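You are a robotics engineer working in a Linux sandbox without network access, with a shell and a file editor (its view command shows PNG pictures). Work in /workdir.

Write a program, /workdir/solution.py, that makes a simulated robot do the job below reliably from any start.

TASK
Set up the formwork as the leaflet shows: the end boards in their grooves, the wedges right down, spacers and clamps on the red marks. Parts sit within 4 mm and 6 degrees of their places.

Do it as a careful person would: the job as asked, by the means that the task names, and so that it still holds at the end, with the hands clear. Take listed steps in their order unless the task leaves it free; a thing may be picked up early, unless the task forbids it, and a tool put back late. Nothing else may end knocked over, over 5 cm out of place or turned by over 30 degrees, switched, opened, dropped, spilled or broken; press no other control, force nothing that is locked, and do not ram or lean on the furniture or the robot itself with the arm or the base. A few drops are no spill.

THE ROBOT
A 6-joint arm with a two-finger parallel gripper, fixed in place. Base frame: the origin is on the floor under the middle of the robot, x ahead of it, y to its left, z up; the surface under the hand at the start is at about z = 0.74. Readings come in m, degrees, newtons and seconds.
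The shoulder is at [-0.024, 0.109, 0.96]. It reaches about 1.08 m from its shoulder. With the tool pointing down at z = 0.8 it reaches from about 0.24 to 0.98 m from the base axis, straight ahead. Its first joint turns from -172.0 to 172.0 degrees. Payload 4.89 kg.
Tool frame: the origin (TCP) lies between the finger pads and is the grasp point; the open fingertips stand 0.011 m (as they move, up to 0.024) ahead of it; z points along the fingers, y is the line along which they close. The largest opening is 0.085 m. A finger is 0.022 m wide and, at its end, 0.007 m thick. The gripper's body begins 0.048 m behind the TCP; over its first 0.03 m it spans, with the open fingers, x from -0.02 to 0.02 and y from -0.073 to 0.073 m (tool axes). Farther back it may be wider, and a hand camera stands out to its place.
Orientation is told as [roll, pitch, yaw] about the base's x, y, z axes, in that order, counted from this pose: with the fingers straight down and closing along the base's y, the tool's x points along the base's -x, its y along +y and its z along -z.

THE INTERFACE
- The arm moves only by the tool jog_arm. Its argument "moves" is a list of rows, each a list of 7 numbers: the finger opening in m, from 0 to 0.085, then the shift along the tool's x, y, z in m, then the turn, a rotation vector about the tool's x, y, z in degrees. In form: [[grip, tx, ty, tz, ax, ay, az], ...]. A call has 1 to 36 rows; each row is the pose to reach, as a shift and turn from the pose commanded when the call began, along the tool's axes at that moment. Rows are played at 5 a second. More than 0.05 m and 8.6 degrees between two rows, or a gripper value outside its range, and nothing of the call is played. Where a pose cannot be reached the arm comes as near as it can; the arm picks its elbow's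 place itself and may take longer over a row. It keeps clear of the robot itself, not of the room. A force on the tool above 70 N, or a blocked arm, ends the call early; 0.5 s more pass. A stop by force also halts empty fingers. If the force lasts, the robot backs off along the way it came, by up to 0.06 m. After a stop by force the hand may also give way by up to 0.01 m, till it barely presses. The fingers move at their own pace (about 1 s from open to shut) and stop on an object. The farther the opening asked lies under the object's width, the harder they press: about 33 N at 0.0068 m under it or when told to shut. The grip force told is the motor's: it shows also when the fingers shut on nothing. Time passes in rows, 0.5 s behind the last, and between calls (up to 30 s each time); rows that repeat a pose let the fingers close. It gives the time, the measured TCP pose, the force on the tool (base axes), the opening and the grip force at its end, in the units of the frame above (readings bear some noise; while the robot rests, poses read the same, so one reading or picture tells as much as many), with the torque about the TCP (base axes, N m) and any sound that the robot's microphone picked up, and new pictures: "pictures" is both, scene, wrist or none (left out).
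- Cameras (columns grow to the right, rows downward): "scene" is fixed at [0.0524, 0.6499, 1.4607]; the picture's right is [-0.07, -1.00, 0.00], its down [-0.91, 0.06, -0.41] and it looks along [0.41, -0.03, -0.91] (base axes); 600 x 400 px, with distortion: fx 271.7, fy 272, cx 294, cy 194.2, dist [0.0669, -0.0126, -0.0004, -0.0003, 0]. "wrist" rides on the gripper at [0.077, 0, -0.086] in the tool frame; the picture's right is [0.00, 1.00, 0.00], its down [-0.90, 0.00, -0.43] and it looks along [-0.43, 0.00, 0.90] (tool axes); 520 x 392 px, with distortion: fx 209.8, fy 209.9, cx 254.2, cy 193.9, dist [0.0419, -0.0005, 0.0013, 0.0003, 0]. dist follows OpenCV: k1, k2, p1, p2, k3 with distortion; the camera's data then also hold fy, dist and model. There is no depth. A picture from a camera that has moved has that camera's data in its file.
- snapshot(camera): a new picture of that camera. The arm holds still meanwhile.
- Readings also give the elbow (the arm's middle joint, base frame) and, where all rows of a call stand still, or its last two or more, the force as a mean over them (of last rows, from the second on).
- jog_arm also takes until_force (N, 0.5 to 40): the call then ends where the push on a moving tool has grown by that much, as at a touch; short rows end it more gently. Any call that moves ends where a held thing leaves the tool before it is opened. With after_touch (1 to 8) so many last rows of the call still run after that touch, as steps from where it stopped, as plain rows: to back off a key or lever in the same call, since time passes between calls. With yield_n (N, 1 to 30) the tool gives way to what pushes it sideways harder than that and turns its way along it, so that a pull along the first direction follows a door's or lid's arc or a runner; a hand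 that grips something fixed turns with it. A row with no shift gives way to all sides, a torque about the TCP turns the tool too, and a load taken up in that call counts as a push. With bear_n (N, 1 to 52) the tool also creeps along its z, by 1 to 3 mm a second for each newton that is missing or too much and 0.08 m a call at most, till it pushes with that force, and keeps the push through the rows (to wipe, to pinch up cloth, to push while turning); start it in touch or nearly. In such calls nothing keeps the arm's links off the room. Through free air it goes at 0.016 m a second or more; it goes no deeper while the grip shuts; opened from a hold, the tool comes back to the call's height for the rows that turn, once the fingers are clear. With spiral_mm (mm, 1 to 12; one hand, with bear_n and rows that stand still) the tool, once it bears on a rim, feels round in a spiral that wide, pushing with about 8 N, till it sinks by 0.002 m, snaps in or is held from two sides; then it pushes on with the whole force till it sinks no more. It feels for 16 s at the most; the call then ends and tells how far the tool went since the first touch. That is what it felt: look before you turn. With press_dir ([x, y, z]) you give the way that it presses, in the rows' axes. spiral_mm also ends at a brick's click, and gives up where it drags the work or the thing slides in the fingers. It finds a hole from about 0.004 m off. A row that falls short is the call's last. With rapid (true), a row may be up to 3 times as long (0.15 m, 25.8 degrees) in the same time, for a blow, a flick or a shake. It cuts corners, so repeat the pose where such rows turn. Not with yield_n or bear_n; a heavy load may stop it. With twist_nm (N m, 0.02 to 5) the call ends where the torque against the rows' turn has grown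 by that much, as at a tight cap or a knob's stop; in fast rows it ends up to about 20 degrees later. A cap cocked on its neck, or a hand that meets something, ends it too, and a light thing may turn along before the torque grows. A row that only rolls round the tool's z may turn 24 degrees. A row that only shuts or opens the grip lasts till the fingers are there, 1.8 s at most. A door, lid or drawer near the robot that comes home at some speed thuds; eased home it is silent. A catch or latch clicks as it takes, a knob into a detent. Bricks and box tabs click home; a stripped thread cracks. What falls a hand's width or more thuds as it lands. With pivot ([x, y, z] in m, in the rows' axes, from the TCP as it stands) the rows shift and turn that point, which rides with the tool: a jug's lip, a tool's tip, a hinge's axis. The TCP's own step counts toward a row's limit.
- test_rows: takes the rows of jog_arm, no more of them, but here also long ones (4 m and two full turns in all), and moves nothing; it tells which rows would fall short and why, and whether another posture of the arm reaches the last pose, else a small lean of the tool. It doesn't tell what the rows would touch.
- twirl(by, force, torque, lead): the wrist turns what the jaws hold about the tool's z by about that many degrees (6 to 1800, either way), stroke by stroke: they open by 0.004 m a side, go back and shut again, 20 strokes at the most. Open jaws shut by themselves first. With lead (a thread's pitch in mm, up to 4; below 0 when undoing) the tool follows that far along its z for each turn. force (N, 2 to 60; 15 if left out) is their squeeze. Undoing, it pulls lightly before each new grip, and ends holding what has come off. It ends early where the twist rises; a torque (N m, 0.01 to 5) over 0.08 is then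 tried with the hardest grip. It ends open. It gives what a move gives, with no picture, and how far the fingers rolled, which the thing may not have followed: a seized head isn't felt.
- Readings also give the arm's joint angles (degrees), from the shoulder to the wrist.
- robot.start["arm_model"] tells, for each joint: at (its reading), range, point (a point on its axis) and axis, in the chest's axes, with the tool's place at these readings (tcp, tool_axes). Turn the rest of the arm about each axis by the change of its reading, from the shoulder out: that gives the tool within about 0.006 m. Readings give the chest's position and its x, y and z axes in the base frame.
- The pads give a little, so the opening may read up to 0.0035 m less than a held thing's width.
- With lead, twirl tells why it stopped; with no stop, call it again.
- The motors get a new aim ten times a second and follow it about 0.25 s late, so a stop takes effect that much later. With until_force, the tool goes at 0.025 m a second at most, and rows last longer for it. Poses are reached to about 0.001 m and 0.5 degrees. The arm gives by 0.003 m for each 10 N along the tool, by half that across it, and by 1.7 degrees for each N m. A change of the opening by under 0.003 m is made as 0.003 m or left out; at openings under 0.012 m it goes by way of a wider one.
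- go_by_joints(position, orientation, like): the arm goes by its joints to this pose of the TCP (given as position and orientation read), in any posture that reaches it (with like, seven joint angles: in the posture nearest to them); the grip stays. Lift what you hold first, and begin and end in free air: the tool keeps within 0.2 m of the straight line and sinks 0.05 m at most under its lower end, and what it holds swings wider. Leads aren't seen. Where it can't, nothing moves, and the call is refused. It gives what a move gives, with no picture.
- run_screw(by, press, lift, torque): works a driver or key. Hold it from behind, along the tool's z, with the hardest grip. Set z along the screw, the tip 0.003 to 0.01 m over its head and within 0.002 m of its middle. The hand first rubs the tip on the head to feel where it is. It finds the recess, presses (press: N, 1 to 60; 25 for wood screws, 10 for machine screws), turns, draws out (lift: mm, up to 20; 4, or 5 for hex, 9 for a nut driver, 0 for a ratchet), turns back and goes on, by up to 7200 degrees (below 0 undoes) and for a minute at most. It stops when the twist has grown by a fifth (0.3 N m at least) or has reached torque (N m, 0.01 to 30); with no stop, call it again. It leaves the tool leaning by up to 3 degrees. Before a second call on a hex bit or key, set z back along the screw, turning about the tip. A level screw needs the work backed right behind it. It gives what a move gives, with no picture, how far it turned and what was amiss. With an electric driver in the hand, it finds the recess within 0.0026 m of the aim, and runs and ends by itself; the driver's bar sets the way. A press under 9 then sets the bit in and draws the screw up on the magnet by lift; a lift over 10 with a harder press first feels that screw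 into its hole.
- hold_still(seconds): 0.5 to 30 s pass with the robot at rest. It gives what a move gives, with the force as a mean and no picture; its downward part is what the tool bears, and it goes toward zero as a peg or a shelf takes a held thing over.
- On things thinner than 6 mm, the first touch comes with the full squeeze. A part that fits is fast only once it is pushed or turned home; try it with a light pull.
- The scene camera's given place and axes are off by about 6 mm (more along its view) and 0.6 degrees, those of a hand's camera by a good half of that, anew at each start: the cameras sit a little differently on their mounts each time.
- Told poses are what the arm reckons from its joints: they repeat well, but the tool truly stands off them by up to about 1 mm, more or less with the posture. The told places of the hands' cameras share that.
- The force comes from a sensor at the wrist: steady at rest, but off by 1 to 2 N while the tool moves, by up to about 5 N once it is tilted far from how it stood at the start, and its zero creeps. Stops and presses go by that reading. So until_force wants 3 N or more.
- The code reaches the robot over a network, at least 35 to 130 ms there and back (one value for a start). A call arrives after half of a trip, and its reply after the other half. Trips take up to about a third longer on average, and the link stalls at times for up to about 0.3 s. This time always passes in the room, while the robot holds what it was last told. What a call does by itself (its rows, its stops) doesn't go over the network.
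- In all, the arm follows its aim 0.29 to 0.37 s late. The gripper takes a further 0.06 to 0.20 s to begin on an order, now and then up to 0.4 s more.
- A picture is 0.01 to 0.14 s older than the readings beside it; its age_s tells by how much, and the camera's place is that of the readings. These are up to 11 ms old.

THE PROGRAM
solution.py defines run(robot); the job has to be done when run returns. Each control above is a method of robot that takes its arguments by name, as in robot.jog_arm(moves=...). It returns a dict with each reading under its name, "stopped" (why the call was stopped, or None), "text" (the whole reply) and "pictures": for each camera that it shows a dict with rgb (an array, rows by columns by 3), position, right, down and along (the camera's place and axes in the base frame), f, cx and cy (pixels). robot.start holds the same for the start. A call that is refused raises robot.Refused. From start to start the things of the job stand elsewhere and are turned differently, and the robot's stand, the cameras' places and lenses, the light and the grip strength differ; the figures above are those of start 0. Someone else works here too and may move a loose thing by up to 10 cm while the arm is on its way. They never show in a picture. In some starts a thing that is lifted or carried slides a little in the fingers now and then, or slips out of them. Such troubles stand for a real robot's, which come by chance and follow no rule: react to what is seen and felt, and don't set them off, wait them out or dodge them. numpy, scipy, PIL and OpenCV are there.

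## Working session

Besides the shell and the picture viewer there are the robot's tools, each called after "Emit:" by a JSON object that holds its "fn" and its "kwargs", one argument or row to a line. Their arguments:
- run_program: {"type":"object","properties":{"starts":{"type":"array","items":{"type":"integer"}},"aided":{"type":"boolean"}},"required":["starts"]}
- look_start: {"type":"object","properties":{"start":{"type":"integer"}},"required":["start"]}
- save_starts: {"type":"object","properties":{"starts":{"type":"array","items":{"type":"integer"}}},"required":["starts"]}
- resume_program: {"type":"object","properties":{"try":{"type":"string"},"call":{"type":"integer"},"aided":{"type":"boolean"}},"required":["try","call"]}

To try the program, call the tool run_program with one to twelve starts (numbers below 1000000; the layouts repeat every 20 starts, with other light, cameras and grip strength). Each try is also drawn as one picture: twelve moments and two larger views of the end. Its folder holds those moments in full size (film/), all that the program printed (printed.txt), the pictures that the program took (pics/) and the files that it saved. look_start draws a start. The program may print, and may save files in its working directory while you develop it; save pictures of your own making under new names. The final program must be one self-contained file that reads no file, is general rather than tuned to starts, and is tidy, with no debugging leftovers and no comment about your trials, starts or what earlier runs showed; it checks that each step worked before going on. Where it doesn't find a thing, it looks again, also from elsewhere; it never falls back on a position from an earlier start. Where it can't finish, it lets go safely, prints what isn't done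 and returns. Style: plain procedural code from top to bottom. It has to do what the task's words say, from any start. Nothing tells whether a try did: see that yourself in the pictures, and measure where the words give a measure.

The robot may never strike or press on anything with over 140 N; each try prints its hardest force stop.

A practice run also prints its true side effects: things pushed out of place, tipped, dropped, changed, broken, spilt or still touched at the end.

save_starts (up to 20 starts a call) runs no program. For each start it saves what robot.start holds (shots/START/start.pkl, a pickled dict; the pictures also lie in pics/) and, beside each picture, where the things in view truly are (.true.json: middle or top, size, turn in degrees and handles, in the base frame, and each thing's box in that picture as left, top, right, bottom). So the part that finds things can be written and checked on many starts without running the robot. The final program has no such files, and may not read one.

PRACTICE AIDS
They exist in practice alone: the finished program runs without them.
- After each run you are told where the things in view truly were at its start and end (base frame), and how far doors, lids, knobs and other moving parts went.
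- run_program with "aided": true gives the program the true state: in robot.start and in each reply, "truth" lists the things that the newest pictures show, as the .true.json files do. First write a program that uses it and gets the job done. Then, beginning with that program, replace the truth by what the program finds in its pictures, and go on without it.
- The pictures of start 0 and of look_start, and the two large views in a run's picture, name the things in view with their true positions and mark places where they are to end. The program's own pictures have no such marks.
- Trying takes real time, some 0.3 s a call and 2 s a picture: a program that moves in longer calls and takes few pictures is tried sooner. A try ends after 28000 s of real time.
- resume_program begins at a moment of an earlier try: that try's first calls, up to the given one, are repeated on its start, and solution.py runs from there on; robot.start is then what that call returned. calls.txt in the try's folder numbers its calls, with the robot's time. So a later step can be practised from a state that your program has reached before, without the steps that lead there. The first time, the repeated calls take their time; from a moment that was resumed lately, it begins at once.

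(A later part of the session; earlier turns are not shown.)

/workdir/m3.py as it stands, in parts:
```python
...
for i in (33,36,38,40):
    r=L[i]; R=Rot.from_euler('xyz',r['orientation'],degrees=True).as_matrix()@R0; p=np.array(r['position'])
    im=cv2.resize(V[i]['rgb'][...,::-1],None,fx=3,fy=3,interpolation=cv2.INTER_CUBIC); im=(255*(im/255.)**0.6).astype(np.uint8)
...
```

View /workdir/v/a.png

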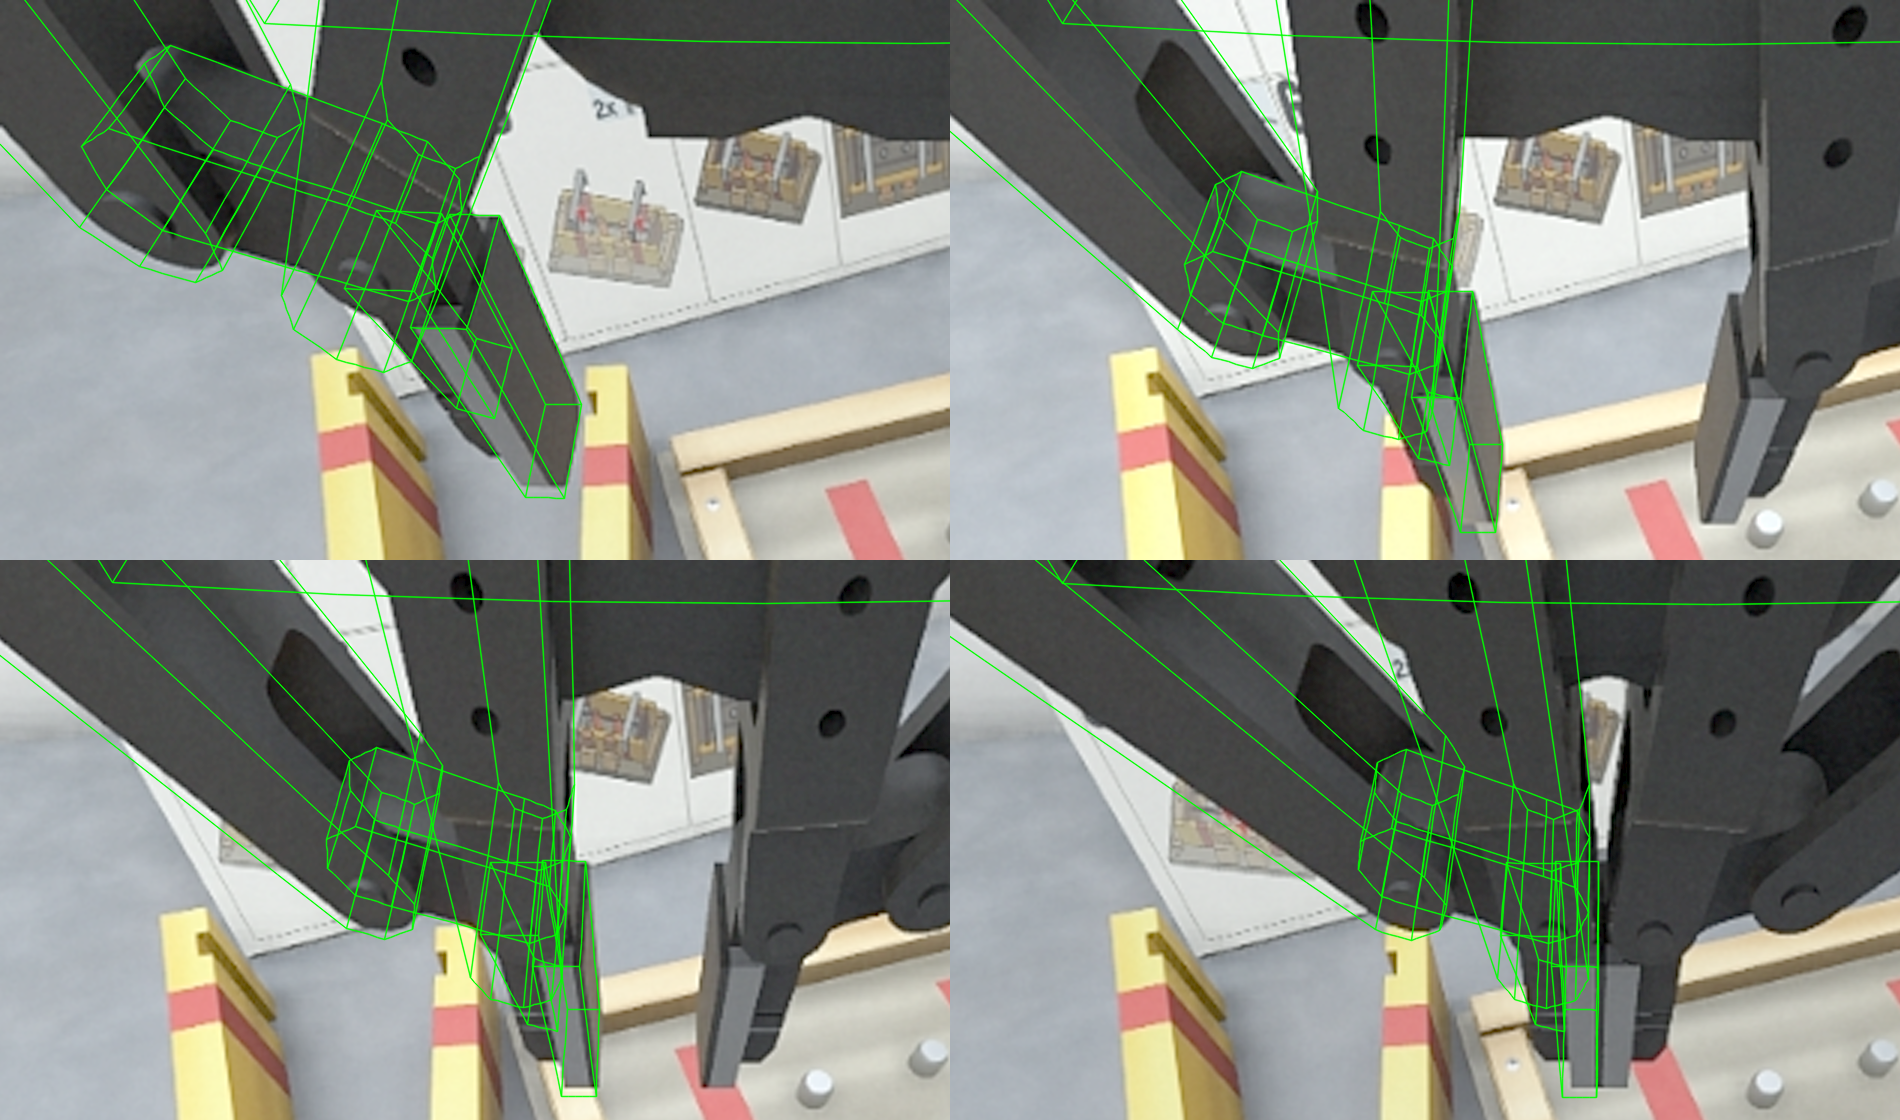

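```bash
cd /workdir; cat > src/a_shapes.py <<'EOF'
"""Sets up the practice formwork in the order of the leaflet.

Parts are found by matching their edges in the hand camera's pictures. Lengths are in mm,
angles in degrees and poses are 4 x 4 frames in the robot's base frame. The plate's frame has
its origin on the table between the pins, x along the side boards and y toward the back rail.
"""
import cv2
import numpy as np
from scipy.spatial import ConvexHull
from scipy.spatial.transform import Rotation

inv = np.linalg.inv
norm = np.linalg.norm


class Trouble(Exception):
    """A step did not work out."""


# ---------------------------------------------------------------- frames

def frame(shift=(0, 0, 0), turn=(0, 0, 0)):
    pose = np.eye(4)
    pose[:3, :3] = Rotation.from_rotvec(turn, degrees=True).as_matrix()
    pose[:3, 3] = shift
    return pose


def spin(x=0, y=0, z=0):
    return frame(turn=(x, y, z))


def shifted(pose, by):
    return frame(by) @ pose


def raised(pose, by):
    return shifted(pose, (0, 0, by))


def carry(pose, points):
    return np.asarray(points) @ pose[:3, :3].T + pose[:3, 3]


def turn_of(pose):
    return Rotation.from_matrix(pose[:3, :3]).as_rotvec(degrees=True)


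def heading(vector):
    return np.degrees(np.arctan2(vector[1], vector[0]))


def wrap(angle):
    return (angle + 180) % 360 - 180


# ---------------------------------------------------------------- shapes

def extrude(profile, axis, start, end):
    profile = np.array(profile, float)
    return np.vstack([np.insert(profile, axis, start, 1), np.insert(profile, axis, end, 1)])


def box(x0, x1, y0, y1, z0, z1):
    return extrude([(x0, y0), (x1, y0), (x1, y1), (x0, y1)], 2, z0, z1)


def circle(radius, centre=(0, 0), corners=24):
    angle = np.arange(corners) * 2 * np.pi / corners
    return np.c_[np.cos(angle), np.sin(angle)] * radius + centre


def at_height(outline, z):
    return np.insert(np.array(outline, float), 2, z, 1)


def planes_of(corners):
    return np.unique(ConvexHull(corners).equations.round(6), axis=0)


def distance(points, solids):
    """How far each point lies outside the nearest of some convex solids (below 0: inside)."""
    return np.min([(points @ planes[:, :3].T + planes[:, 3]).max(-1) for planes in solids], axis=0)


def spread(start, end, step):
    count = max(1, int(norm(end - start) / step))
    return start + (end - start) * ((np.arange(count) + 0.5) / count)[:, None]


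def make_shape(pieces, marks=(), step=4.0):
    """Samples the edges and the skin of a body made of convex pieces and painted outlines."""
    solids = [planes_of(piece) for piece in pieces]
    edges, skin = [], []
    for piece in pieces:
        hull = ConvexHull(piece)
        for face, corners in enumerate(hull.simplices):
            normal = hull.equations[face, :3]
            a, b, c = piece[corners]
            for middle in spread(a, (b + c) / 2, 2 * step):
                share = norm(middle - a) / norm((b + c) / 2 - a)
                skin += [[*point, *normal] for point in spread(a + (b - a) * share, a + (c - a) * share, 2 * step)]
            for skipped, other in enumerate(hull.neighbors[face]):
                beyond = hull.equations[other, :3]
                if other < face or normal @ beyond > 0.999:
                    continue
                start, end = piece[np.delete(corners, skipped)]
                along = (end - start) / norm(end - start)
                points = spread(start, end, step)
                around = circle(0.4, corners=20) @ [[0.99, 0.14], [-0.14, 0.99]] @ [normal, np.cross(along, normal)]
                buried = (distance(points[:, None] + around, solids) < 0).mean(1)
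                if normal @ beyond > 0.9:
                    edges += [[*point, *along, *normal, *beyond] for point in points[buried < 0.55]]
                else:
                    edges += [[*point, *along, *[0] * 6] for point in points[(abs(buried - 0.5) > 0.08) & (buried < 0.9)]]
    for outline in marks:
        for start, end in zip(outline, np.roll(outline, -1, 0)):
            edges += [[*point, *(end - start) / norm(end - start), *[0] * 6] for point in spread(start, end, step)]
    edges, skin = np.array(edges), np.array(skin)
    skin = skin[distance(skin[:, :3] + 0.3 * skin[:, 3:], solids) > 0]
    corners = np.vstack(pieces)
    middle = (corners.min(0) + corners.max(0)) / 2
    return dict(solids=solids, pieces=pieces, corners=corners, middle=middle, radius=norm(corners - middle, axis=1).max(),
                edge=edges[:, :3], along=edges[:, 3:6], flanks=edges[:, 6:].reshape(-1, 2, 3),
                skin=skin[:, :3], facing=skin[:, 3:])


BOTH = (-1, 1)
FLOOR = 21.0
RIM = FLOOR + 70
MARKS = [at_height([(s * 72, -52), (s * 98, -52), (s * 98, 52), (s * 72, 52)], FLOOR + 0.3) for s in BOTH]
BLOCK = [(-83.6, FLOOR), (-88.0, 59), (-90.4, 61.2), (-108, 61.2), (-122.2, FLOOR)]
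SHEET = np.array([(-210, -96, 2), (210, -96, 2), (210, 57, 265), (-210, 57, 265.0)])
SHAPES = dict(
    plate=make_shape(
        [box(-184, 184, -124.4, 103.6, 0, FLOOR), box(-175, 175, 73.3, 97.8, FLOOR, 39.9)]
        + [box(s * 150.9, s * 175, -95, 73.3, FLOOR, 34.3) for s in BOTH]
        + [extrude(BLOCK, 0, s * 13, s * 63) for s in BOTH]
        + [np.vstack([at_height(circle(9.1, (s * 35, 0)), FLOOR), at_height(circle(7.1, (s * 35, 0)), 35)]) for s in BOTH],
        MARKS, 5),
    leaflet=make_shape([np.vstack([SHEET, SHEET + (0, 4, -2)]), box(-210, 210, -92, 96, 0, 2)], step=10),
    stand=make_shape([box(-60, 60, -25, 25, 0, 6)] + [box(-60, 60, s * 7.4, s * 25, 6, 36) for s in BOTH]),
    rack=make_shape([box(-71, 71, -37, 37, 0, 4)] + [box(s * 59, s * 71, a, b, 4, 20) for s in BOTH
                                                     for a, b in ((-37, -26.7), (-13.3, 13.3), (26.7, 37))]),
    side=make_shape(
        [box(-149.8, 149.8, -10.4, 4.4, 0, 69.8), box(-116.8, 116.8, 4.4, 10.4, 0, 69.8)]
        + [box(s * 133.2, s * 149.8, 4.4, 10.4, 0, 69.8) for s in BOTH],
        [np.array([(s * x, -10.4, 0), (s * x, 10.4, 0), (s * x, 10.4, 69.8), (s * x, -10.4, 69.8)])
         for s in BOTH for x in (72.6, 97.4)]),
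    end=make_shape([box(-57.4, 57.4, -7.4, 7.4, 0, 69.5)], step=3),
    wedge=make_shape([extrude([(-5, 0), (5, 0), (10, 85), (-10, 85)], 0, -17.5, 17.5)], step=2.5),
    spacer=make_shape(
        [box(-51, 51, -11, 11, 0, 17), extrude([(-19.6, 17), (19.6, 17), (19.6, 24), (17.5, 27), (-17.5, 27), (-19.6, 24)], 1, -11, 11)]
        + [extrude([(s * 30.4, 17), (s * 51, 17), (s * 51, 27), (s * 32.5, 27), (s * 30.4, 24)], 1, -11, 11) for s in BOTH], step=2.5),
    bar=make_shape([extrude(circle(5.2, corners=16), 0, -107.5, 107.5)], step=3),
    pipe=make_shape([extrude(circle(12.5), 2, 0, 70)], [at_height(circle(9.5), z) for z in (0, 70)], 2.5),
    clamp=make_shape(
        [box(-80.7, 80.7, -9.7, 9.7, 30, 42)]
        + [extrude([(s * 80.7, 30), (s * 80.7, 0), (s * 76.2, 0), (s * 73.7, 6.5), (s * 73.7, 30)], 1, -9.7, 9.7) for s in BOTH], step=3))

# What the program knows as it goes: the robot, its last reply, the aim of the arm and of the
# fingers, the hand camera's correction, the pictures, the things and the one in the hand.
state = {}


# ---------------------------------------------------------------- the hand and the arm

def fingertip(opening):
    """How far the fingertips stand ahead of the tool's origin."""
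    return np.sqrt(57.5 ** 2 - (opening / 2 - 5.7) ** 2) - 33


def finger_links(opening):
    """One finger's links as (start, end, radius, half width), in the tool's y and z."""
    tip = np.array([opening / 2, fingertip(opening)])
    crank = np.radians(33) - np.arcsin((opening / 2 - 5.7) / 57.5)
    driver = np.array([30.6 + 31.7 * np.cos(crank), -83.5 + 31.7 * np.sin(crank)])
    joint, knuckle = tip + (7.5, -44.5), tip + (25.5, -51)
    inner = joint + (np.array([13.2, -77.5]) - joint) * 0.25
    return [(tip + (3.5, -3.5), tip + (3.5, -34), 3.5, 11), (tip + (8.5, -13), tip + (9.5, -40), 4.5, 7.5),
            (joint, knuckle, 6, 7.5), (knuckle, driver, 6, 13.5), (joint, inner, 6, 15),
            (inner, np.array([13.2, -77.5]), 6, 19.5)]


def hand_pieces(opening):
    """Convex pieces that cover what the hand camera sees of the gripper, in the tool's frame."""
    pieces = [box(-30, 30, -30, 30, -110, -58)]
    for start, end, radius, half in finger_links(opening):
        profile = np.vstack([circle(radius * 1.1, start, 8), circle(radius * 1.1, end, 8)])
        pieces += [extrude(profile * (s, 1), 0, -half, half) for s in BOTH]
    tip = fingertip(opening)
    return pieces + [box(-11, 11, s * opening / 2, s * (opening / 2 + 7), tip - 37.5, tip) for s in BOTH]


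def hand_balls(opening):
    """Balls (x, y, z, radius) that fill the fingers, the gripper's body and the camera."""
    balls = [(0, 0, -90, 38), (0, -35, -88, 22), (0, 35, -88, 22), (0, 0, -125, 42), (0, 0, -165, 44), (0, 0, -205, 48),
             (84, 0, -100, 28), (58, 0, -118, 20)]
    for start, end, radius, half in finger_links(opening):
        for y, z in np.linspace(start, end, int(norm(end - start) / (1.5 * radius)) + 2):
            balls += [(x, s * y, z, radius) for s in BOTH for x in np.linspace(radius - half, half - radius, int(half / radius) + 1)]
    balls += [(x, s * (opening / 2 + y), fingertip(opening), 0) for s in BOTH for x in (-11, 0, 11) for y in (0, 7)]
    return np.array(balls)


def learn_arm(start):
    """Takes the arm's lengths from its model: a base joint, a planar arm and an offset wrist."""
    model = start["arm_model"]
    point = (np.array(model["point"]) + start["chest position"]) * 1000
    axis = np.array(model["axis"])
    tool = (np.array(model["tcp"]) + start["chest position"]) * 1000
    state["arm"] = dict(
        base=point[0], upper=norm(np.cross(point[3] - point[1], axis[1])), fore=norm(np.cross(point[4] - point[3], axis[1])),
        offset=(point[5] - point[0]) @ axis[1], wrist=norm(np.cross(point[6] - point[4], axis[1]) @ axis[6]),
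        hand=(tool - point[5]) @ axis[6])


def posture(tool):
    """The arm's swing, wrist roll, elbow bend and link balls at a tool pose; None if out of reach."""
    arm = state["arm"]
    wrist = tool[:3, 3] - arm["hand"] * tool[:3, 2]
    out = wrist - arm["base"]
    if norm(out[:2]) < 260:
        return None
    swing = np.arctan2(out[1], out[0]) - np.arcsin(arm["offset"] / norm(out[:2]))
    ahead, left = np.array([np.cos(swing), np.sin(swing), 0]), np.array([-np.sin(swing), np.cos(swing), 0])
    link = np.cross(tool[:3, 2], left)
    if norm(link) < 0.4:
        return None
    link /= norm(link)
    reach = out - arm["wrist"] * link - arm["offset"] * left
    span = norm(reach)
    bend = np.degrees(np.arccos(np.clip((span ** 2 - arm["upper"] ** 2 - arm["fore"] ** 2) / (2 * arm["upper"] * arm["fore"]), -1, 1)))
    roll = np.degrees(np.arctan2(np.cross(tool[:3, 0], link) @ tool[:3, 2], -link @ tool[:3, 0]))
    if not 20 < bend < 150 or abs(roll) > 165:
        return None
    rise = np.arctan2(reach[2], reach @ ahead) + np.arccos((span ** 2 + arm["upper"] ** 2 - arm["fore"] ** 2) / (2 * span * arm["upper"]))
    elbow = arm["upper"] * (np.cos(rise) * ahead + (0, 0, np.sin(rise)))
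    slope = np.degrees(np.arctan2(link[2], link @ ahead) - np.arctan2((reach - elbow)[2], (reach - elbow) @ ahead))
    if slope > 105:
        return None
    balls = [(*wrist, 62), (*wrist - arm["wrist"] * link, 62)]
    balls += [(*arm["base"] + elbow + (reach - elbow) * share, 58) for share in (0.5, 0.75, 1)]
    return dict(swing=np.degrees(swing), roll=roll, bend=bend, balls=np.array(balls))


EOF
cat > src/b_vision.py <<'EOF'
# ---------------------------------------------------------------- pictures

def make_view(picture, tool=None, opening=None):
    """Prepares a picture; those of the hand camera come with the tool's pose and the opening."""
    told = np.eye(4)
    told[:3, :3] = Rotation.from_matrix(np.c_[picture["right"], picture["down"], picture["along"]]).as_matrix()
    told[:3, 3] = np.array(picture["position"]) * 1000
    image = cv2.GaussianBlur(picture["rgb"].astype(np.float32), (0, 0), 0.7)
    view = dict(told=told, tool=tool, image=image, focal=np.array([picture["f"], picture.get("fy", picture["f"])]),
                centre=np.array([picture["cx"], picture["cy"]]), dist=picture.get("dist", np.zeros(5)))
    level = image.mean(2) + 25
    dx, dy = (cv2.Sobel(image, -1, *order) / 8 / level[..., None] for order in ((1, 0), (0, 1)))
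    xx, yy, xy = (dx * dx).sum(2), (dy * dy).sum(2), (dx * dy).sum(2)
    view["grain"] = float(np.sqrt(np.percentile(xx + yy, 30)))
    view["grid"] = np.dstack([xx - yy, 2 * xy]) / (xx + yy + (2 * view["grain"] + 0.025) ** 2)[..., None]
    view["chroma"] = -np.diff(np.log(image + 6), axis=2)
    view["free"] = np.zeros(level.shape, np.uint8)
    view["free"][4:-4, 4:-4] = 1
    if tool is not None:
        for piece in hand_pieces(opening):
            blank(view, carry(tool, piece), 5)
    return view


def camera_of(view):
    return view["told"] if view["tool"] is None else view["told"] @ state["mount"]


def project(view, points):
    """The pixels of points; those behind or far beside the camera fall outside the picture."""
    local = carry(inv(camera_of(view)), points)
    x, y = np.moveaxis(local[..., :2] / np.maximum(local[..., 2:], 1), -1, 0).clip(-30, 30)
    square = np.minimum(x * x + y * y, 3.5)
    k1, k2, p1, p2, k3 = view["dist"]
    radial = 1 + square * (k1 + square * (k2 + square * k3))
    bent = np.stack([x * radial + 2 * p1 * x * y + p2 * (square + 2 * x * x),
                     y * radial + p1 * (square + 2 * y * y) + 2 * p2 * x * y], -1)
    return np.where(local[..., 2:] > 1, bent * view["focal"] + view["centre"], -1e4)


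def blank(view, corners, margin):
    """Leaves what a convex piece covers out of a picture."""
    pixels = project(view, corners)
    pixels = pixels[pixels[:, 0] > -9e3]
    if len(pixels):
        outline = cv2.convexHull(pixels.round().astype(np.int32))
        cv2.fillConvexPoly(view["free"], outline, 0)
        cv2.polylines(view["free"], [outline], True, 0, 2 * margin)


def lookup(image, pixels, method=cv2.INTER_LINEAR):
    pixels = np.asarray(pixels, np.float32)
    if pixels.ndim == 2:
        return lookup(image, pixels[None], method)[0]
    return cv2.remap(image, pixels, None, method)


def hidden(eye, points, solids):
    """Which points a solid hides from the eye."""
    covered = np.zeros(len(points), bool)
    for planes in solids:
        near = planes[:, :3] @ eye + planes[:, 3] + 0.3
        far = points @ planes[:, :3].T + planes[:, 3] + 0.3
        share = near / np.where(near == far, 1e-9, near - far)
        enter = np.where((near > 0) & (far <= 0), share, 0).max(1)
        leave = np.where((near <= 0) & (far > 0), share, 1).min(1)
        covered |= (enter < leave) & ~((near > 0) & (far > 0)).any(1)
    return covered


def in_sight(view, kind, pose, points, others):
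    """The indices of those points of a thing, given in its own frame, that a picture shows."""
    shape, eye = SHAPES[kind], camera_of(view)[:3, 3]
    world = carry(pose, points)
    seen = np.flatnonzero(lookup(view["free"], project(view, world), cv2.INTER_NEAREST))
    if len(seen):
        seen = seen[~hidden(carry(inv(pose), eye), points[seen], shape["solids"])]
    ray = carry(pose, shape["middle"]) - eye
    for other in others:
        body = SHAPES[other["kind"]]
        aside = carry(other["pose"], body["middle"]) - eye
        share = np.clip(aside @ ray / (ray @ ray), 0, 1)
        if len(seen) and norm(aside - share * ray) < body["radius"] + shape["radius"]:
            back = inv(other["pose"])
            seen = seen[~hidden(carry(back, eye), carry(back, world[seen]), body["solids"])]
    return seen


def edges_in(view, kind, pose, others):
    """A thing's visible edge points, with their pixels and the edges' normals in the picture."""
    shape = SHAPES[kind]
    toward = carry(inv(pose), camera_of(view)[:3, 3]) - shape["edge"]
    outline = np.flatnonzero(np.einsum("nij,nj->ni", shape["flanks"], toward).prod(1) <= 0)
    seen = outline[in_sight(view, kind, pose, shape["edge"][outline], others)]
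    points = carry(pose, shape["edge"][seen])
    pixels = project(view, points)
    along = project(view, points + shape["along"][seen] @ pose[:3, :3].T) - pixels
    length = norm(along, axis=1)
    clear = length * norm(toward[seen], axis=1) > 0.25 * view["focal"][0]
    return points[clear], pixels[clear], along[clear][:, ::-1] * (-1, 1) / length[clear, None]


def measure(view, kind, pose, others, reach):
    """Rows of (point, pixels per mm across the edge, pixels to the picture's edge, weight)."""
    points, pixels, normal = edges_in(view, kind, pose, others)
    if not len(points):
        return np.zeros((0, 8))
    steps = np.arange(-reach - 1, reach + 1.01, 0.5)
    line = pixels[:, None] + steps[:, None] * normal[:, None]
    profile = np.mean([lookup(view["image"], line + s * normal[:, None, ::-1] * (-1, 1), cv2.INTER_CUBIC) for s in (-1, 0, 1)], axis=0)
    slope = norm(profile[:, 2:] - profile[:, :-2], axis=2)
    before, here, after, steps = slope[:, :-2], slope[:, 1:-1], slope[:, 2:], steps[2:-2]
    strength = here / (profile[:, 2:-2].mean(2) + 25)
    peak = (here > before) & (here >= after) & (strength > view["grain"] + 0.012)
    merit = peak * np.sqrt(np.minimum(strength, 0.3)) * np.exp(-1.5 * (steps / reach) ** 2)
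    best = np.arange(len(points)), merit.argmax(1)
    offset = steps[best[1]] + 0.25 * (before[best] - after[best]) / np.minimum(before[best] - 2 * here[best] + after[best], -1e-6)
    gain = np.stack([((project(view, points + unit) - pixels) * normal).sum(1) for unit in np.eye(3)], 1)
    weight = np.minimum(strength[best] / (4 * view["grain"] + 0.08), 1)
    return np.c_[points, gain, offset, weight][peak[best]]


def levers(rows, pivot):
    """How the edges move in the picture as a thing shifts along and turns about a frame's axes."""
    gain, axes = rows[:, 3:6], pivot[:3, :3]
    return np.c_[gain @ axes, np.radians(np.cross(rows[:, :3] - pivot[:3, 3], gain) @ axes)]


def settle(slopes, rows, so_far, doubt, reach):
    """One robust least squares step; the changes so far are held back by how much they are in doubt."""
    prior = 1 / np.square(doubt)
    step = np.zeros(len(prior))
    for scale in (0.6, 0.4, 0.3, 0.2):
        weight = rows[:, 7] / (1 + ((rows[:, 6] - slopes @ step) / (scale * reach)) ** 2)
        step = np.linalg.solve((slopes.T * weight) @ slopes + np.diag(prior), slopes.T @ (weight * rows[:, 6]) - prior * so_far)
    return step


ON_TABLE = (20, 20, 0.15, 0.02, 0.02, 10)
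ANY_WAY = (20, 20, 10, 10, 10, 10)


def fit(kind, pose, views, others=(), doubt=ON_TABLE, pivot=None, reaches=(5, 3, 2, 1.5)):
    """Moves a pose, about a pivot frame, till the thing's edges lie on those in the pictures."""
    if pivot is None:
        pivot = frame(carry(pose, SHAPES[kind]["middle"]))
    start, change = inv(pivot) @ pose, np.zeros(6)
    for reach in reaches:
        rows = np.vstack([measure(view, kind, pose, others, reach) for view in views])
        change += settle(levers(rows, shifted(pivot, pivot[:3, :3] @ change[:3])), rows, change, doubt, reach)
        pose = pivot @ frame(change[:3], change[3:]) @ start
    return pose


def calibrate(plate, views):
    """Finds the hand camera's true place on its mount together with the plate's pose."""
    change, start = np.zeros(12), plate["pose"]
    doubt = (20, 20, 3, 0.05, 0.05, 5, 4, 4, 4, 0.5, 0.5, 0.5)
    for reach in (5, 4, 3, 2, 1.5, 1.5):
        rows = [measure(view, "plate", plate["pose"], (), reach) for view in views]
        slopes = np.vstack([np.c_[levers(part, plate["pose"]), -levers(part, camera_of(view))] for part, view in zip(rows, views)])
        change += settle(slopes, np.vstack(rows), change, doubt, reach)
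        plate["pose"] = start @ frame(change[:3], change[3:6])
        state["mount"] = frame(change[6:9], change[9:])


def support(view, kind, pose, others=()):
    """For each visible edge point, how clearly the picture has such an edge there (-1 to 1)."""
    _, pixels, normal = edges_in(view, kind, pose, others)
    if not len(pixels):
        return np.zeros(0)
    x, y = normal.T
    return (lookup(view["grid"], pixels) * np.c_[x * x - y * y, 2 * x * y]).sum(1)


EOF
cat > t0.py <<'EOF'
import time,pickle
t=time.time()
exec(open('src/a_shapes.py').read()+open('src/b_vision.py').read())
print(time.time()-t,{k:(len(v['edge']),len(v['skin'])) for k,v in SHAPES.items()},len(hand_balls(30)))
L=pickle.load(open('runs/004_start1/log.pkl','rb'))
learn_arm(L[0]); print(state['arm'])
def tool_of(r):
    T=np.eye(4); T[:3,:3]=Rotation.from_euler('xyz',r['orientation'],degrees=True).as_matrix()@np.diag([-1,1,-1]); T[:3,3]=np.array(r['position'])*1000; return T
for r in L[:34:3]:
    p=posture(tool_of(r)); print(r['joint angles'],p and [round(p[k],1) for k in ('swing','bend','roll')])
state['mount']=np.eye(4)
t=time.time();V=[make_view(r['pictures']['wrist'],tool_of(r),r['width']*1000) for r in L[1:8]];print(time.time()-t,[v['grain'] for v in V])
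pl=dict(pose=frame((621,-91,740),(0,0,-90.5)))
t=time.time();calibrate(pl,V);print(time.time()-t,pl['pose'][:3,3],turn_of(pl['pose']),state['mount'][:3,3],np.radians(turn_of(state['mount']))*1000)
print([support(v,'plate',pl['pose']).mean() for v in V])
for v in V:
    T=fit('plate',pl['pose'],[v]); print((T[:3,3]-pl['pose'][:3,3]).round(2),turn_of(inv(pl['pose'])@T).round(2))
EOF
python3 t0.py
```

```text
0.6296429634094238 {'plate': (1578, 4439), 'leaflet': (450, 1706), 'stand': (348, 779), 'rack': (396, 658), 'side': (700, 2366), 'end': (260, 778), 'wedge': (216, 521), 'spacer': (344, 702), 'bar': (1168, 5340), 'pipe': (768, 1591), 'clamp': (360, 909)} 224
{'base': array([ 60. ,   0. , 960.1]), 'upper': np.float64(424.9461059627019), 'fore': np.float64(391.98818061827944), 'offset': np.float64(133.97108), 'wrist': np.float64(99.992717), 'hand': np.float64(242.07165000000015)}
[-32.4, 7.2, 0.0, 95.5, 102.7, 90.0, -32.5] [np.float64(-32.4), np.float64(95.5), np.float64(-32.5)]
[-27.9, 16.3, 0.0, 104.2, 113.4, 76.6, 61.3] [np.float64(-27.8), np.float64(104.2), np.float64(61.3)]
[-14.9, 15.7, 0.0, 108.4, 127.8, 104.7, -105.4] [np.float64(-14.9), np.float64(108.4), np.float64(-105.4)]
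[-17.1, 14.9, 0.0, 127.0, 146.4, 104.3, 72.6] [np.float64(-17.1), np.float64(127.0), np.float64(72.6)]
[-77.7, 18.9, 0.0, 151.2, 194.5, 71.6, -34.5] None
[-60.1, 34.5, 0.0, 89.5, 116.2, 102.9, -59.0] [np.float64(-60.1), np.float64(89.5), np.float64(-59.0)]
[-67.2, 60.2, 0.0, 48.7, 75.1, 66.5, -148.9] [np.float64(-67.2), np.float64(48.7), np.float64(-148.9)]
[-49.0, 65.1, 0.0, 32.5, 87.7, 68.8, -116.4] [np.float64(-49.0), np.float64(32.5), np.float64(-116.4)]
[-23.9, 45.5, 0.0, 78.7, 137.8, 107.7, 52.1] [np.float64(-23.9), np.float64(78.8), np.float64(52.2)]
[8.4, 49.1, 0.0, 54.2, 96.4, 105.4, -62.5] [np.float64(8.4), np.float64(54.3), np.float64(-62.5)]
[20.1, 58.7, 0.0, 52.2, 106.8, 101.4, -66.2] [np.float64(20.1), np.float64(52.1), np.float64(-66.2)]
[-6.3, 2.8, 0.0, 113.2, 116.7, 91.8, 11.9] [np.float64(-6.3), np.float64(113.2), np.float64(11.9)]
0.18169856071472168 [0.009727561846375465, 0.011330586858093739, 0.007763458415865898, 0.009575906209647655, 0.009303508326411247, 0.008149773813784122, 0.00865575298666954]
0.23466038703918457 [619.50661243 -89.95363249 740.01312959] [ 4.87511359e-03 -2.61770081e-02 -8.97160594e+01] [1.05308121 0.24710593 0.43421745] [-5.47809725 -4.32706155 -7.28136848]
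[np.float64(0.8810727910322862), np.float64(0.8612441881913661), np.float64(0.8946422891656856), np.float64(0.8616700891479009), np.float64(0.8944887733419935), np.float64(0.9213579038794131), np.float64(0.901148530095762)]
[-0.08 -0.08  0.  ] [-0.    0.    0.01]
[-0.27  0.11  0.08] [-0.   -0.01  0.02]
[ 0.01  0.09 -0.05] [ 0.   -0.    0.02]
[ 0.07 -0.03  0.17] [-0.   -0.    0.01]
[-0.04 -0.07 -0.07] [ 0.   -0.   -0.04]
[ 0.18  0.1  -0.04] [-0.   -0.   -0.01]
[ 0.02  0.05 -0.13] [ 0.   -0.   -0.01]
```

```bash
cd /workdir; python3 - <<'EOF'
s=open('src/b_vision.py').read()
s=s.replace('''    view["chroma"] = -np.diff(np.log(image + 6), axis=2)
''','')
s=s.replace('''            blank(view, carry(tool, piece), 5)
    return view
''','''            blank(view, carry(tool, piece), 5)
    chroma = -np.diff(np.log(image + 6), axis=2)
    grey = (abs(chroma) < 0.2).all(2) & (view["free"] > 0)
    view["chroma"] = chroma - (np.median(chroma[grey], axis=0) if grey.any() else 0)
    return view
''')
open('src/b_vision.py','w').write(s)
EOF
cat > src/c_find.py <<'EOF'
# ---------------------------------------------------------------- finding things

# Ranges of log(red / green) and log(green / blue), counted from the table's grey.
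COLOURS = dict(plate=(0.45, 1.6, -0.35, 0.45), leaflet=(-0.12, 0.16, -0.1, 0.3), stand=(0.02, 0.36, 0.15, 0.9),
               rack=(0.02, 0.4, 0.15, 0.9), side=(0.0, 1.6, -0.1, 3), end=(0.15, 1.0, -0.1, 0.5), wedge=(0.28, 0.85, 0.3, 1.1),
               spacer=(-0.12, 0.14, -0.15, 0.22), bar=(0.2, 0.8, 0.05, 0.6), pipe=(0.5, 1.6, 0.7, 3.5), clamp=(-0.14, 0.14, -0.18, 0.2))
PIXEL = 2.0


def tinted(chroma, kind):
    low, high = np.reshape(COLOURS[kind], (2, 2)).T
    return ((chroma > low) & (chroma < high)).all(-1)


def outline_from_above(kind, rest):
    """The height of a resting thing's upper outline, and that outline's points and directions."""
    shape = SHAPES[kind]
    points, along = carry(rest, shape["edge"]), shape["along"] @ rest[:3, :3].T
    if kind == "plate":
        keep = abs(points[:, 2] - MARKS[0][0, 2]) < 0.1
    elif kind == "leaflet":
        keep = (points[:, 2] < 3) & (points[:, 1] < -95)
    else:
        keep = ((shape["flanks"] @ (rest[2, :3] + 0.01)).prod(1) <= 0) & (abs(along[:, 2]) < 0.5)
        keep &= ~hidden(carry(inv(rest), (0, 0, 1e5)), shape["edge"] + 0.5 * rest[2, :3], shape["solids"])
        keep &= ~hidden(carry(inv(rest), (0, 0, 1e5)), shape["edge"], shape["solids"])
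        keep &= points[:, 2] > np.percentile(points[keep, 2], 75) - 11
    return np.median(points[keep, 2]), points[keep, :2], np.arctan2(along[keep, 1], along[keep, 0])


def edge_map(views, kind, floor, z):
    """The edges beside a kind's colour, laid on a level plane and averaged over the pictures."""
    points = np.dstack([floor, np.full(floor.shape[:2], z)])
    total, count = np.zeros((*floor.shape[:2], 2), np.float32), np.full(floor.shape[:2], 0.7, np.float32)
    for view in views:
        pixels = project(view, points).astype(np.float32)
        ray = points - camera_of(view)[:3, 3]
        seen = lookup(view["free"], pixels, cv2.INTER_NEAREST) * np.clip(-3 * ray[..., 2] / norm(ray, axis=2) - 1.4, 0, 1)
        if not seen.any():
            continue
        image = lookup(view["image"], pixels)
        dx, dy = (cv2.Sobel(image, -1, *order) / 8 / (image.mean(2, keepdims=True) + 25) for order in ((1, 0), (0, 1)))
        xx, yy, xy = (dx * dx).sum(2), (dy * dy).sum(2), (dx * dy).sum(2)
        beside = cv2.dilate(tinted(lookup(view["chroma"], pixels), kind).astype(np.uint8), np.ones((3, 3)))
        total += np.dstack([xx - yy, 2 * xy]) * (seen * beside / (xx + yy + (2 * view["grain"] + 0.03) ** 2))[..., None]
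        count += seen
    return total / count[..., None]


def guesses(kind, rest, views, area, most):
    """The likeliest poses of a thing that rests in a given way within an area (frame, x0, x1, y0, y1)."""
    ground, x0, x1, y0, y1 = area
    height, points, direction = outline_from_above(kind, rest)
    half = int(norm(points, axis=1).max() / PIXEL) + 2
    grid = np.dstack(np.meshgrid(np.arange(x0 / PIXEL - half, x1 / PIXEL + half), np.arange(y0 / PIXEL - half, y1 / PIXEL + half))) * PIXEL
    edges = edge_map(views, kind, grid @ ground[:2, :2].T + ground[:2, 3], ground[2, 3] + height)
    best, best_yaw = np.full(grid.shape[:2], -1, np.float32), np.zeros(grid.shape[:2])
    yaws = np.arange(-30, 30, 1.0) if kind == "leaflet" else np.linspace(0, 180, int(1.6 * half), endpoint=False)
    for yaw in yaws:
        cells = (points @ spin(z=yaw)[:2, :2].T / PIXEL + half).round().astype(int)
        angle = 2 * (direction + np.radians(yaw + 90))
        match = 0
        for layer, values in enumerate((np.cos(angle), np.sin(angle))):
            kernel = np.zeros((2 * half + 1,) * 2, np.float32)
            np.add.at(kernel, (cells[:, 1], cells[:, 0]), values / len(points))
            match = match + cv2.filter2D(edges[..., layer], -1, kernel, borderType=cv2.BORDER_CONSTANT)
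        best_yaw[match > best] = yaw
        best = np.maximum(best, match)
    peaks = (best == cv2.dilate(best, np.ones((7, 7)))) & (best > 0.08)
    peaks[:half], peaks[-half:], peaks[:, :half], peaks[:, -half:] = False, False, False, False
    order = np.argsort(-best[peaks])[:most]
    return [ground @ frame((*place, 0), (0, 0, yaw)) @ rest for place, yaw in zip(grid[peaks][order], best_yaw[peaks][order])]


def rate(kind, pose, views, others=()):
    """How well the pictures bear a pose out: by edges, by colour, and how many full views that rests on."""
    shape = SHAPES[kind]
    edges, colours = [], []
    for view in views:
        edges.append(support(view, kind, pose, others))
        toward = carry(inv(pose), camera_of(view)[:3, 3]) - shape["skin"]
        front = (toward * shape["facing"]).sum(1) > 0.3 * norm(toward, axis=1)
        skin = shape["skin"][front][::max(1, front.sum() // 120)]
        skin = skin[in_sight(view, kind, pose, skin, others)]
        if len(skin):
            colours.append(tinted(lookup(view["chroma"], project(view, carry(pose, skin))), kind))
    edges = np.concatenate(edges)
    if len(edges) < 15 or not colours:
        return 0.0, 0.0, 0.0
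    crisp = (shape["flanks"] == 0).all((1, 2))
    return edges.mean(), np.concatenate(colours).mean(), len(edges) / (0.6 * crisp.sum() + 0.1 * (~crisp).sum())


EOF
cat > t1.py <<'EOF'
import time,pickle
exec(open('src/a_shapes.py').read()+open('src/b_vision.py').read()+open('src/c_find.py').read())
state['mount']=np.eye(4)
out={}
for s in range(20):
    d=pickle.load(open(f'shots/{s}/start.pkl','rb'))
    v=make_view(d['pictures']['scene']); t=time.time()
    G=guesses('plate',np.eye(4),[v],(frame((0,0,740)),100,900,-700,900),5)
    res=[]
    for g in G:
        for f in (0,180):
            T=fit('plate',g@spin(z=f),[v],doubt=(20,20,6,.5,.5,5),reaches=(3,2,1.5)); res.append((round(float(rate('plate',T,[v])[0]),2),T[:3,3].round().tolist(),round(heading(T[:3,0]),1)))
    res.sort(reverse=True); print(s,res[:3],round(time.time()-t,1)); out[s]=res[0]
pickle.dump(out,open('plates.pkl','wb'))
EOF
python3 t1.py
```

```text
0 [(0.77, [436.0, 585.0, 741.0], np.float64(-45.7)), (0.44, [414.0, 604.0, 746.0], np.float64(-45.9)), (0.43, [438.0, 584.0, 736.0], np.float64(134.4))] 3.6
1 [(0.75, [619.0, -84.0, 745.0], np.float64(-89.8)), (0.42, [619.0, -58.0, 745.0], np.float64(-89.9)), (0.38, [620.0, -107.0, 744.0], np.float64(-89.9))] 3.6
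2 [(0.8, [432.0, 583.0, 741.0], np.float64(-45.0)), (0.46, [417.0, 600.0, 739.0], np.float64(-44.8)), (0.42, [432.0, 584.0, 741.0], np.float64(135.2))] 3.6
3 [(0.75, [511.0, 514.0, 744.0], np.float64(-45.3)), (0.42, [511.0, 513.0, 745.0], np.float64(134.6)), (0.41, [496.0, 531.0, 742.0], np.float64(-45.1))] 3.5
4 [(0.77, [611.0, 157.0, 744.0], np.float64(-90.0)), (0.46, [612.0, 135.0, 743.0], np.float64(-90.0)), (0.46, [612.0, 135.0, 742.0], np.float64(-90.0))] 3.4
5 [(0.81, [460.0, 480.0, 753.0], np.float64(-45.0)), (0.46, [443.0, 497.0, 753.0], np.float64(-44.9)), (0.44, [464.0, 480.0, 747.0], np.float64(134.7))] 3.6
6 [(0.76, [540.0, 479.0, 738.0], np.float64(-45.1)), (0.45, [523.0, 497.0, 738.0], np.float64(-45.0)), (0.41, [558.0, 462.0, 738.0], np.float64(-45.1))] 3.2
7 [(0.74, [494.0, 588.0, 739.0], np.float64(-45.3)), (0.47, [475.0, 606.0, 740.0], np.float64(-45.3)), (0.41, [510.0, 571.0, 740.0], np.float64(-45.3))] 3.0
8 [(0.77, [497.0, 520.0, 739.0], np.float64(-45.4)), (0.45, [504.0, 521.0, 730.0], np.float64(134.1)), (0.45, [481.0, 538.0, 739.0], np.float64(-45.4))] 3.2
9 [(0.77, [433.0, 654.0, 744.0], np.float64(-45.0)), (0.45, [417.0, 671.0, 742.0], np.float64(-44.7)), (0.4, [433.0, 654.0, 744.0], np.float64(135.0))] 3.3
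10 [(0.73, [621.0, 110.0, 731.0], np.float64(-89.8)), (0.45, [620.0, 84.0, 734.0], np.float64(-90.0)), (0.36, [619.0, 108.0, 733.0], np.float64(92.1))] 3.6
11 [(0.75, [620.0, 3.0, 742.0], np.float64(-90.3)), (0.47, [621.0, 25.0, 740.0], np.float64(-90.3)), (0.43, [619.0, -20.0, 744.0], np.float64(-90.4))] 3.5
12 [(0.83, [507.0, 515.0, 746.0], np.float64(-44.5)), (0.48, [491.0, 533.0, 744.0], np.float64(-44.4)), (0.45, [508.0, 515.0, 746.0], np.float64(135.4))] 3.5
13 [(0.75, [610.0, 59.0, 738.0], np.float64(-89.7)), (0.46, [611.0, 37.0, 736.0], np.float64(-89.8)), (0.46, [611.0, 37.0, 736.0], np.float64(-89.8))] 3.6
14 [(0.76, [463.0, 483.0, 743.0], np.float64(-44.7)), (0.45, [443.0, 501.0, 746.0], np.float64(-45.0)), (0.43, [467.0, 483.0, 737.0], np.float64(135.1))] 3.5
15 [(0.8, [616.0, 65.0, 739.0], np.float64(-90.0)), (0.48, [619.0, 44.0, 735.0], np.float64(-90.0)), (0.44, [621.0, 96.0, 733.0], np.float64(-90.2))] 3.4
16 [(0.77, [625.0, 109.0, 735.0], np.float64(-90.1)), (0.49, [625.0, 133.0, 735.0], np.float64(-90.0)), (0.44, [624.0, 86.0, 737.0], np.float64(-90.1))] 3.5
17 [(0.81, [431.0, 519.0, 734.0], np.float64(-45.2)), (0.45, [414.0, 536.0, 732.0], np.float64(-45.1)), (0.44, [432.0, 520.0, 733.0], np.float64(134.6))] 3.5
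18 [(0.81, [626.0, 167.0, 744.0], np.float64(-89.8)), (0.45, [626.0, 190.0, 743.0], np.float64(-89.8)), (0.4, [628.0, 166.0, 742.0], np.float64(90.1))] 3.6
19 [(0.72, [616.0, 118.0, 742.0], np.float64(-89.8)), (0.44, [617.0, 142.0, 741.0], np.float64(-90.0)), (0.43, [619.0, 98.0, 737.0], np.float64(-89.9))] 3.4
```

```bash
cd /workdir; python3 - <<'EOF'
import pickle,json,numpy as np
P=pickle.load(open('plates.pkl','rb')); K={}
for s in range(20):
    _,p,y=P[s]; y=np.radians(round(y/45)*45); R=np.array([[np.cos(y),np.sin(y)],[-np.sin(y),np.cos(y)]])
    for t in json.load(open(f'shots/{s}/pics/000_scene.true.json'))['things']:
        K.setdefault(t['name'],[]).append([*(R@(np.array(t['centre'][:2])*1000-p[:2])),np.hypot(t['centre'][0]-.06,t['centre'][1])*1000])
for k,v in K.items(): v=np.array(v); print(k,v.min(0).round(),v.max(0).round())
EOF
cat > src/d_move.py <<'EOF'
# ---------------------------------------------------------------- moving

DOWN = spin(y=180)


def note(reply):
    """Keeps a reply's readings."""
    tool = np.eye(4)
    tool[:3, :3] = Rotation.from_euler("xyz", reply["orientation"], degrees=True).as_matrix()
    state["tool"] = frame(np.array(reply["position"]) * 1000) @ tool @ DOWN
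    state["opening"] = min(reply["width"] * 1000, 85.3)
    state["force"] = np.array(reply.get("mean force") or reply["force"], float)
    state["reply"] = reply
    return reply


def play(poses, grip=None, **options):
    """Plays tool poses as rows; tells whether all were played to the end."""
    if grip is not None:
        state["grip"] = float(np.clip(grip, 0, 85))
    for first in range(0, len(poses), 36):
        batch = poses[first:first + 36]
        steps = [inv(state["aim"]) @ pose for pose in batch]
        rows = [[state["grip"] / 1000, *(step[:3, 3] / 1000).tolist(), *turn_of(step).tolist()] for step in steps]
        reply = note(state["robot"].jog_arm(moves=rows, **options))
        miss = inv(batch[-1]) @ state["tool"]
        if reply["stopped"] or norm(miss[:3, 3]) > 12 or norm(turn_of(miss)) > 4:
            state["aim"] = state["tool"]
            return False
        state["aim"] = batch[-1]
    return True


def lean_and_yaw(tool):
    """Splits the tool's turn into a lean and a yaw, the yaw counted so as to pass the wrist's free range."""
    axis = np.cross((0, 0, -1), tool[:3, 2])
    lean = axis / max(norm(axis), 1e-9) * np.degrees(np.arctan2(norm(axis), -tool[2, 2]))
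    joints = posture(tool)
    middle = joints["swing"] - joints["roll"] if joints else heading(tool[:3, 3]) - 12
    return np.r_[lean[:2], middle + wrap(heading(-(spin(*-lean) @ tool)[:3, 0]) - middle)]


def glide(start, goal, step=45.0, turn=8.0):
    """Poses along a straight line that speed up and slow down smoothly."""
    first, last = (np.r_[pose[:3, 3], lean_and_yaw(pose)] for pose in (start, goal))
    span = last - first
    count = int(1.5 * max(norm(span[:3]) / step, (norm(span[3:5]) + abs(span[5])) / turn)) + 1
    share = np.arange(1, count + 1) / count
    return [frame(p[:3], (p[3], p[4], 0)) @ spin(z=p[5]) @ DOWN for p in first + span * (share ** 2 * (3 - 2 * share))[:, None]]


def clearance(tool, opening, things, load=None, limit=40.0):
    """The least gap between the things and the arm, the hand and its load (kind, pose in the tool)."""
    joints = posture(tool)
    if joints is None:
        return -100.0
    opening = round(opening)
    if opening not in state["balls"]:
        state["balls"][opening] = hand_balls(opening)
    hand = state["balls"][opening]
    points, radii = np.vstack([carry(tool, hand[:, :3]), joints["balls"][:, :3]]), np.r_[hand[:, 3], joints["balls"][:, 3]]
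    if load is not None:
        body = carry(tool @ load[1], SHAPES[load[0]]["probes"])
        points, radii = np.vstack([points, body]), np.r_[radii, np.zeros(len(body))]
    return min(limit, (points[:, 2] - radii).min() - state["table"], gap(points, radii, things, limit))


def gap(points, radii, things, limit=40.0):
    """The least gap between some balls and the things."""
    least = limit
    for thing in things:
        shape, pose = SHAPES[thing["kind"]], thing["pose"]
        local = (points - pose[:3, 3]) @ pose[:3, :3]
        near = (abs(local - shape["middle"]) - shape["half"]).max(1) - radii < least
        if near.any():
            least = min(least, (distance(local[near], shape["solids"]) - radii[near]).min())
    return least


def route(start, goal, opening, things, load=None):
    """The lowest clear way from one tool pose to another: up, across and down. None if there is none."""
    top = max(start[2, 3], goal[2, 3])
    inward = [frame(-pose[:3, 3] * (1, 1, 0) * 0.14) for pose in (start, goal)]
    ends = [clearance(pose, opening, things, load) for pose in (start, goal)]
    for wanted in (14.0, 7.0):
        for rise in (0, 25, 55, 100, 160, 230):
            above = [raised(pose, top + rise - pose[2, 3]) for pose in (start, goal)]
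            drawn = [pull @ pose for pull, pose in zip(inward, above)]
            for stops in (above, [above[0], drawn[1]], [drawn[0], above[1]], drawn, [above[0], *drawn, above[1]]):
                stops = [start, *stops, goal]
                legs = [(a, b) for a, b in zip(stops, stops[1:]) if not np.allclose(a, b, atol=1e-3)]
                if all(clearance(pose, opening, things, load, wanted) >= need(pose, start, goal, ends, wanted)
                       for leg in legs for pose in glide(*leg, 18, 6)):
                    return [pose for leg in legs for pose in glide(*leg)] + [goal]
    return None


def need(pose, start, goal, ends, wanted):
    """The gap asked of a pose on a route: near its ends, no more than they have."""
    return min(wanted, *(end - 1 + 0.15 * norm(pose[:3, 3] - at[:3, 3]) for at, end in zip((start, goal), ends)))


def obstacles(*but):
    return [thing for thing in state["things"] if thing["pose"] is not None and not any(thing is other for other in but)]


def travel(goal, grip=None):
    """Takes the empty hand to a pose by a clear way."""
    opening = max(state["opening"], state["grip"] if grip is None else grip)
    path = route(state["aim"], goal, opening, obstacles())
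    if path is None:
        raise Trouble("no clear way for the hand")
    if not play(path, grip):
        back_off()
        raise Trouble("the hand was stopped on its way")


def back_off(by=60):
    play(glide(state["aim"], raised(state["aim"], by), 15))


def snap(camera="wrist"):
    """A new picture."""
    reply = state["robot"].snapshot(camera=camera)
    if camera == "scene":
        return make_view(reply["pictures"][camera])
    return make_view(reply["pictures"][camera], state["tool"], state["opening"])


def looking(target, yaw, away, pitch):
    """The tool pose from which the hand camera has a point in the free middle of its picture."""
    tool = spin(z=yaw) @ spin(y=pitch) @ DOWN
    return frame(np.array(target) - tool[:3, :3] @ (np.array((77, 0, -86)) + away * np.array((-0.26, 0, 0.966)))) @ tool


EOF
python3 - <<'EOF'
s=open('/workdir/src/a_shapes.py').read()
s=s.replace('''radius=norm(corners - middle, axis=1).max(),
''','''half=corners.max(0) - middle,
                radius=norm(corners - middle, axis=1).max(), probes=np.vstack([corners, edges[::3, :3], skin[::6, :3]]),
''')
open('/workdir/src/a_shapes.py','w').write(s)
EOF
cat > x_survey.py <<'EOF'
import pickle,time
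def run(robot):
    state.update(robot=robot,mount=np.eye(4),balls={},table=740.,things=[],grip=85.)
    learn_arm(robot.start); note(robot.start); state['aim']=state['tool']
    v=make_view(robot.start['pictures']['scene']); res=[]
    for g in guesses('plate',np.eye(4),[v],(frame((0,0,740)),100,900,-700,900),4):
        for f in (0,180):
            T=fit('plate',g@spin(z=f),[v],doubt=(20,20,6,.5,.5,5),reaches=(3,2,1.5)); res.append((rate('plate',T,[v])[0],T))
    T=max(res,key=lambda r:r[0])[1]; yaw=heading(T[:3,0]); T=frame((*T[:2,3],740),(0,0,yaw))
    state['things']=[dict(kind='plate',pose=T),dict(kind='leaflet',pose=T@frame((0,330,0)))]
    LOG=[]
    def look(goal,tag):
        try: travel(goal)
        except Trouble as e: print(tag,e); return
        r=robot.snapshot(camera='wrist')
        LOG.append(dict(tag=tag,pic=r['pictures']['wrist'],tool=state['tool'],opening=state['opening'],truth=r.get('truth')))
        if len(LOG)==1: print(r.keys(),r['text'])
        e=inv(goal)@state['tool']; print(tag,e[:3,3].round(2),turn_of(e).round(2))
    c=carry(T,(0,0,21)); az=heading(c)-12
    for dy,away,pitch in ((0,300,10),(0,230,-15),(90,250,-12),(150,270,15),(-90,250,-12)):
        look(looking(c,az+dy,away,pitch),'cal')
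    for u,v in ((0,220),(-300,130),(-480,30),(-330,-80),(300,-180),(480,-120),(480,80),(300,20),(250,240),(430,260)):
        c=carry(T,(u,v,0))
        for pitch in (10,0,-10,-20,-30):
            g=looking(c,heading(c-(60,0,0)),370,pitch)
            if clearance(g,85,obstacles())>20: look(g,(u,v,pitch)); break
        else: print('none',u,v)
    pickle.dump(dict(plate=T,log=LOG),open('log.pkl','wb'))
    EXTRA()
def EXTRA(): pass
EOF
cat src/a_shapes.py src/b_vision.py src/c_find.py src/d_move.py x_survey.py > solution.py
cat >> solution.py <<'EOF'
def EXTRA():
    T=state['things'][0]['pose']
    g=T@frame((0,0,120),(0,0,90))@DOWN
    travel(g,0)
    def rep(t): 
        r=state['reply']; print(t,(inv(T)@state['tool'])[:3,3].round(2),'aim',(inv(T)@state['aim'])[:3,3].round(2),r['force'],r.get('mean force'),r['stopped'],r['clock'],r['orientation'])
    rep('at')
    for i in range(2): play([g]); rep('still')
    for d in ((0.5,0,0),(1,0,0),(1,0.5,0),(1,1,0),(0,0,0),(5,5,0),(0,0,0),(0,0,-30),(0,0,-60)):
        play(glide(state['aim'],shifted(g,T[:3,:3]@d),10)+[shifted(g,T[:3,:3]@d)]); rep(d)
    for step in (1,2,4):
        play([raised(state['aim'],-step*k) for k in range(1,30)],until_force=5); rep('touch'); print(state['reply']['text'])
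        play([state['aim']]*3); rep('still')
        play([raised(state['aim'],5*k) for k in (1,2,3,3)]); rep('up15')
    play([raised(state['aim'],20*k) for k in (1,2,3,3)]); rep('up')
    state['robot'].snapshot(camera='scene')
EOF
```

```text
side board [-322.  -87.  556.] [-194.  154.  939.]
end board [224. -68. 560.] [325. 144. 835.]
oak wedge [ 48.  23. 679.] [445. 372. 998.]
bar spacer [ 122. -273.  346.] [365. -18. 698.]
reinforcing bar [-455.  -87.  586.] [-355.  148.  995.]
duct pipe [  15. -254.  385.] [583. 310. 993.]
form clamp [ 328. -206.  544.] [537. 112. 893.]
wedge stand [273. 131. 722.] [341. 187. 844.]
leaflet [-70. 320. 891.] [  4. 349. 914.]
bar rack [-375.   26.  763.] [-375.   26.  763.]
```

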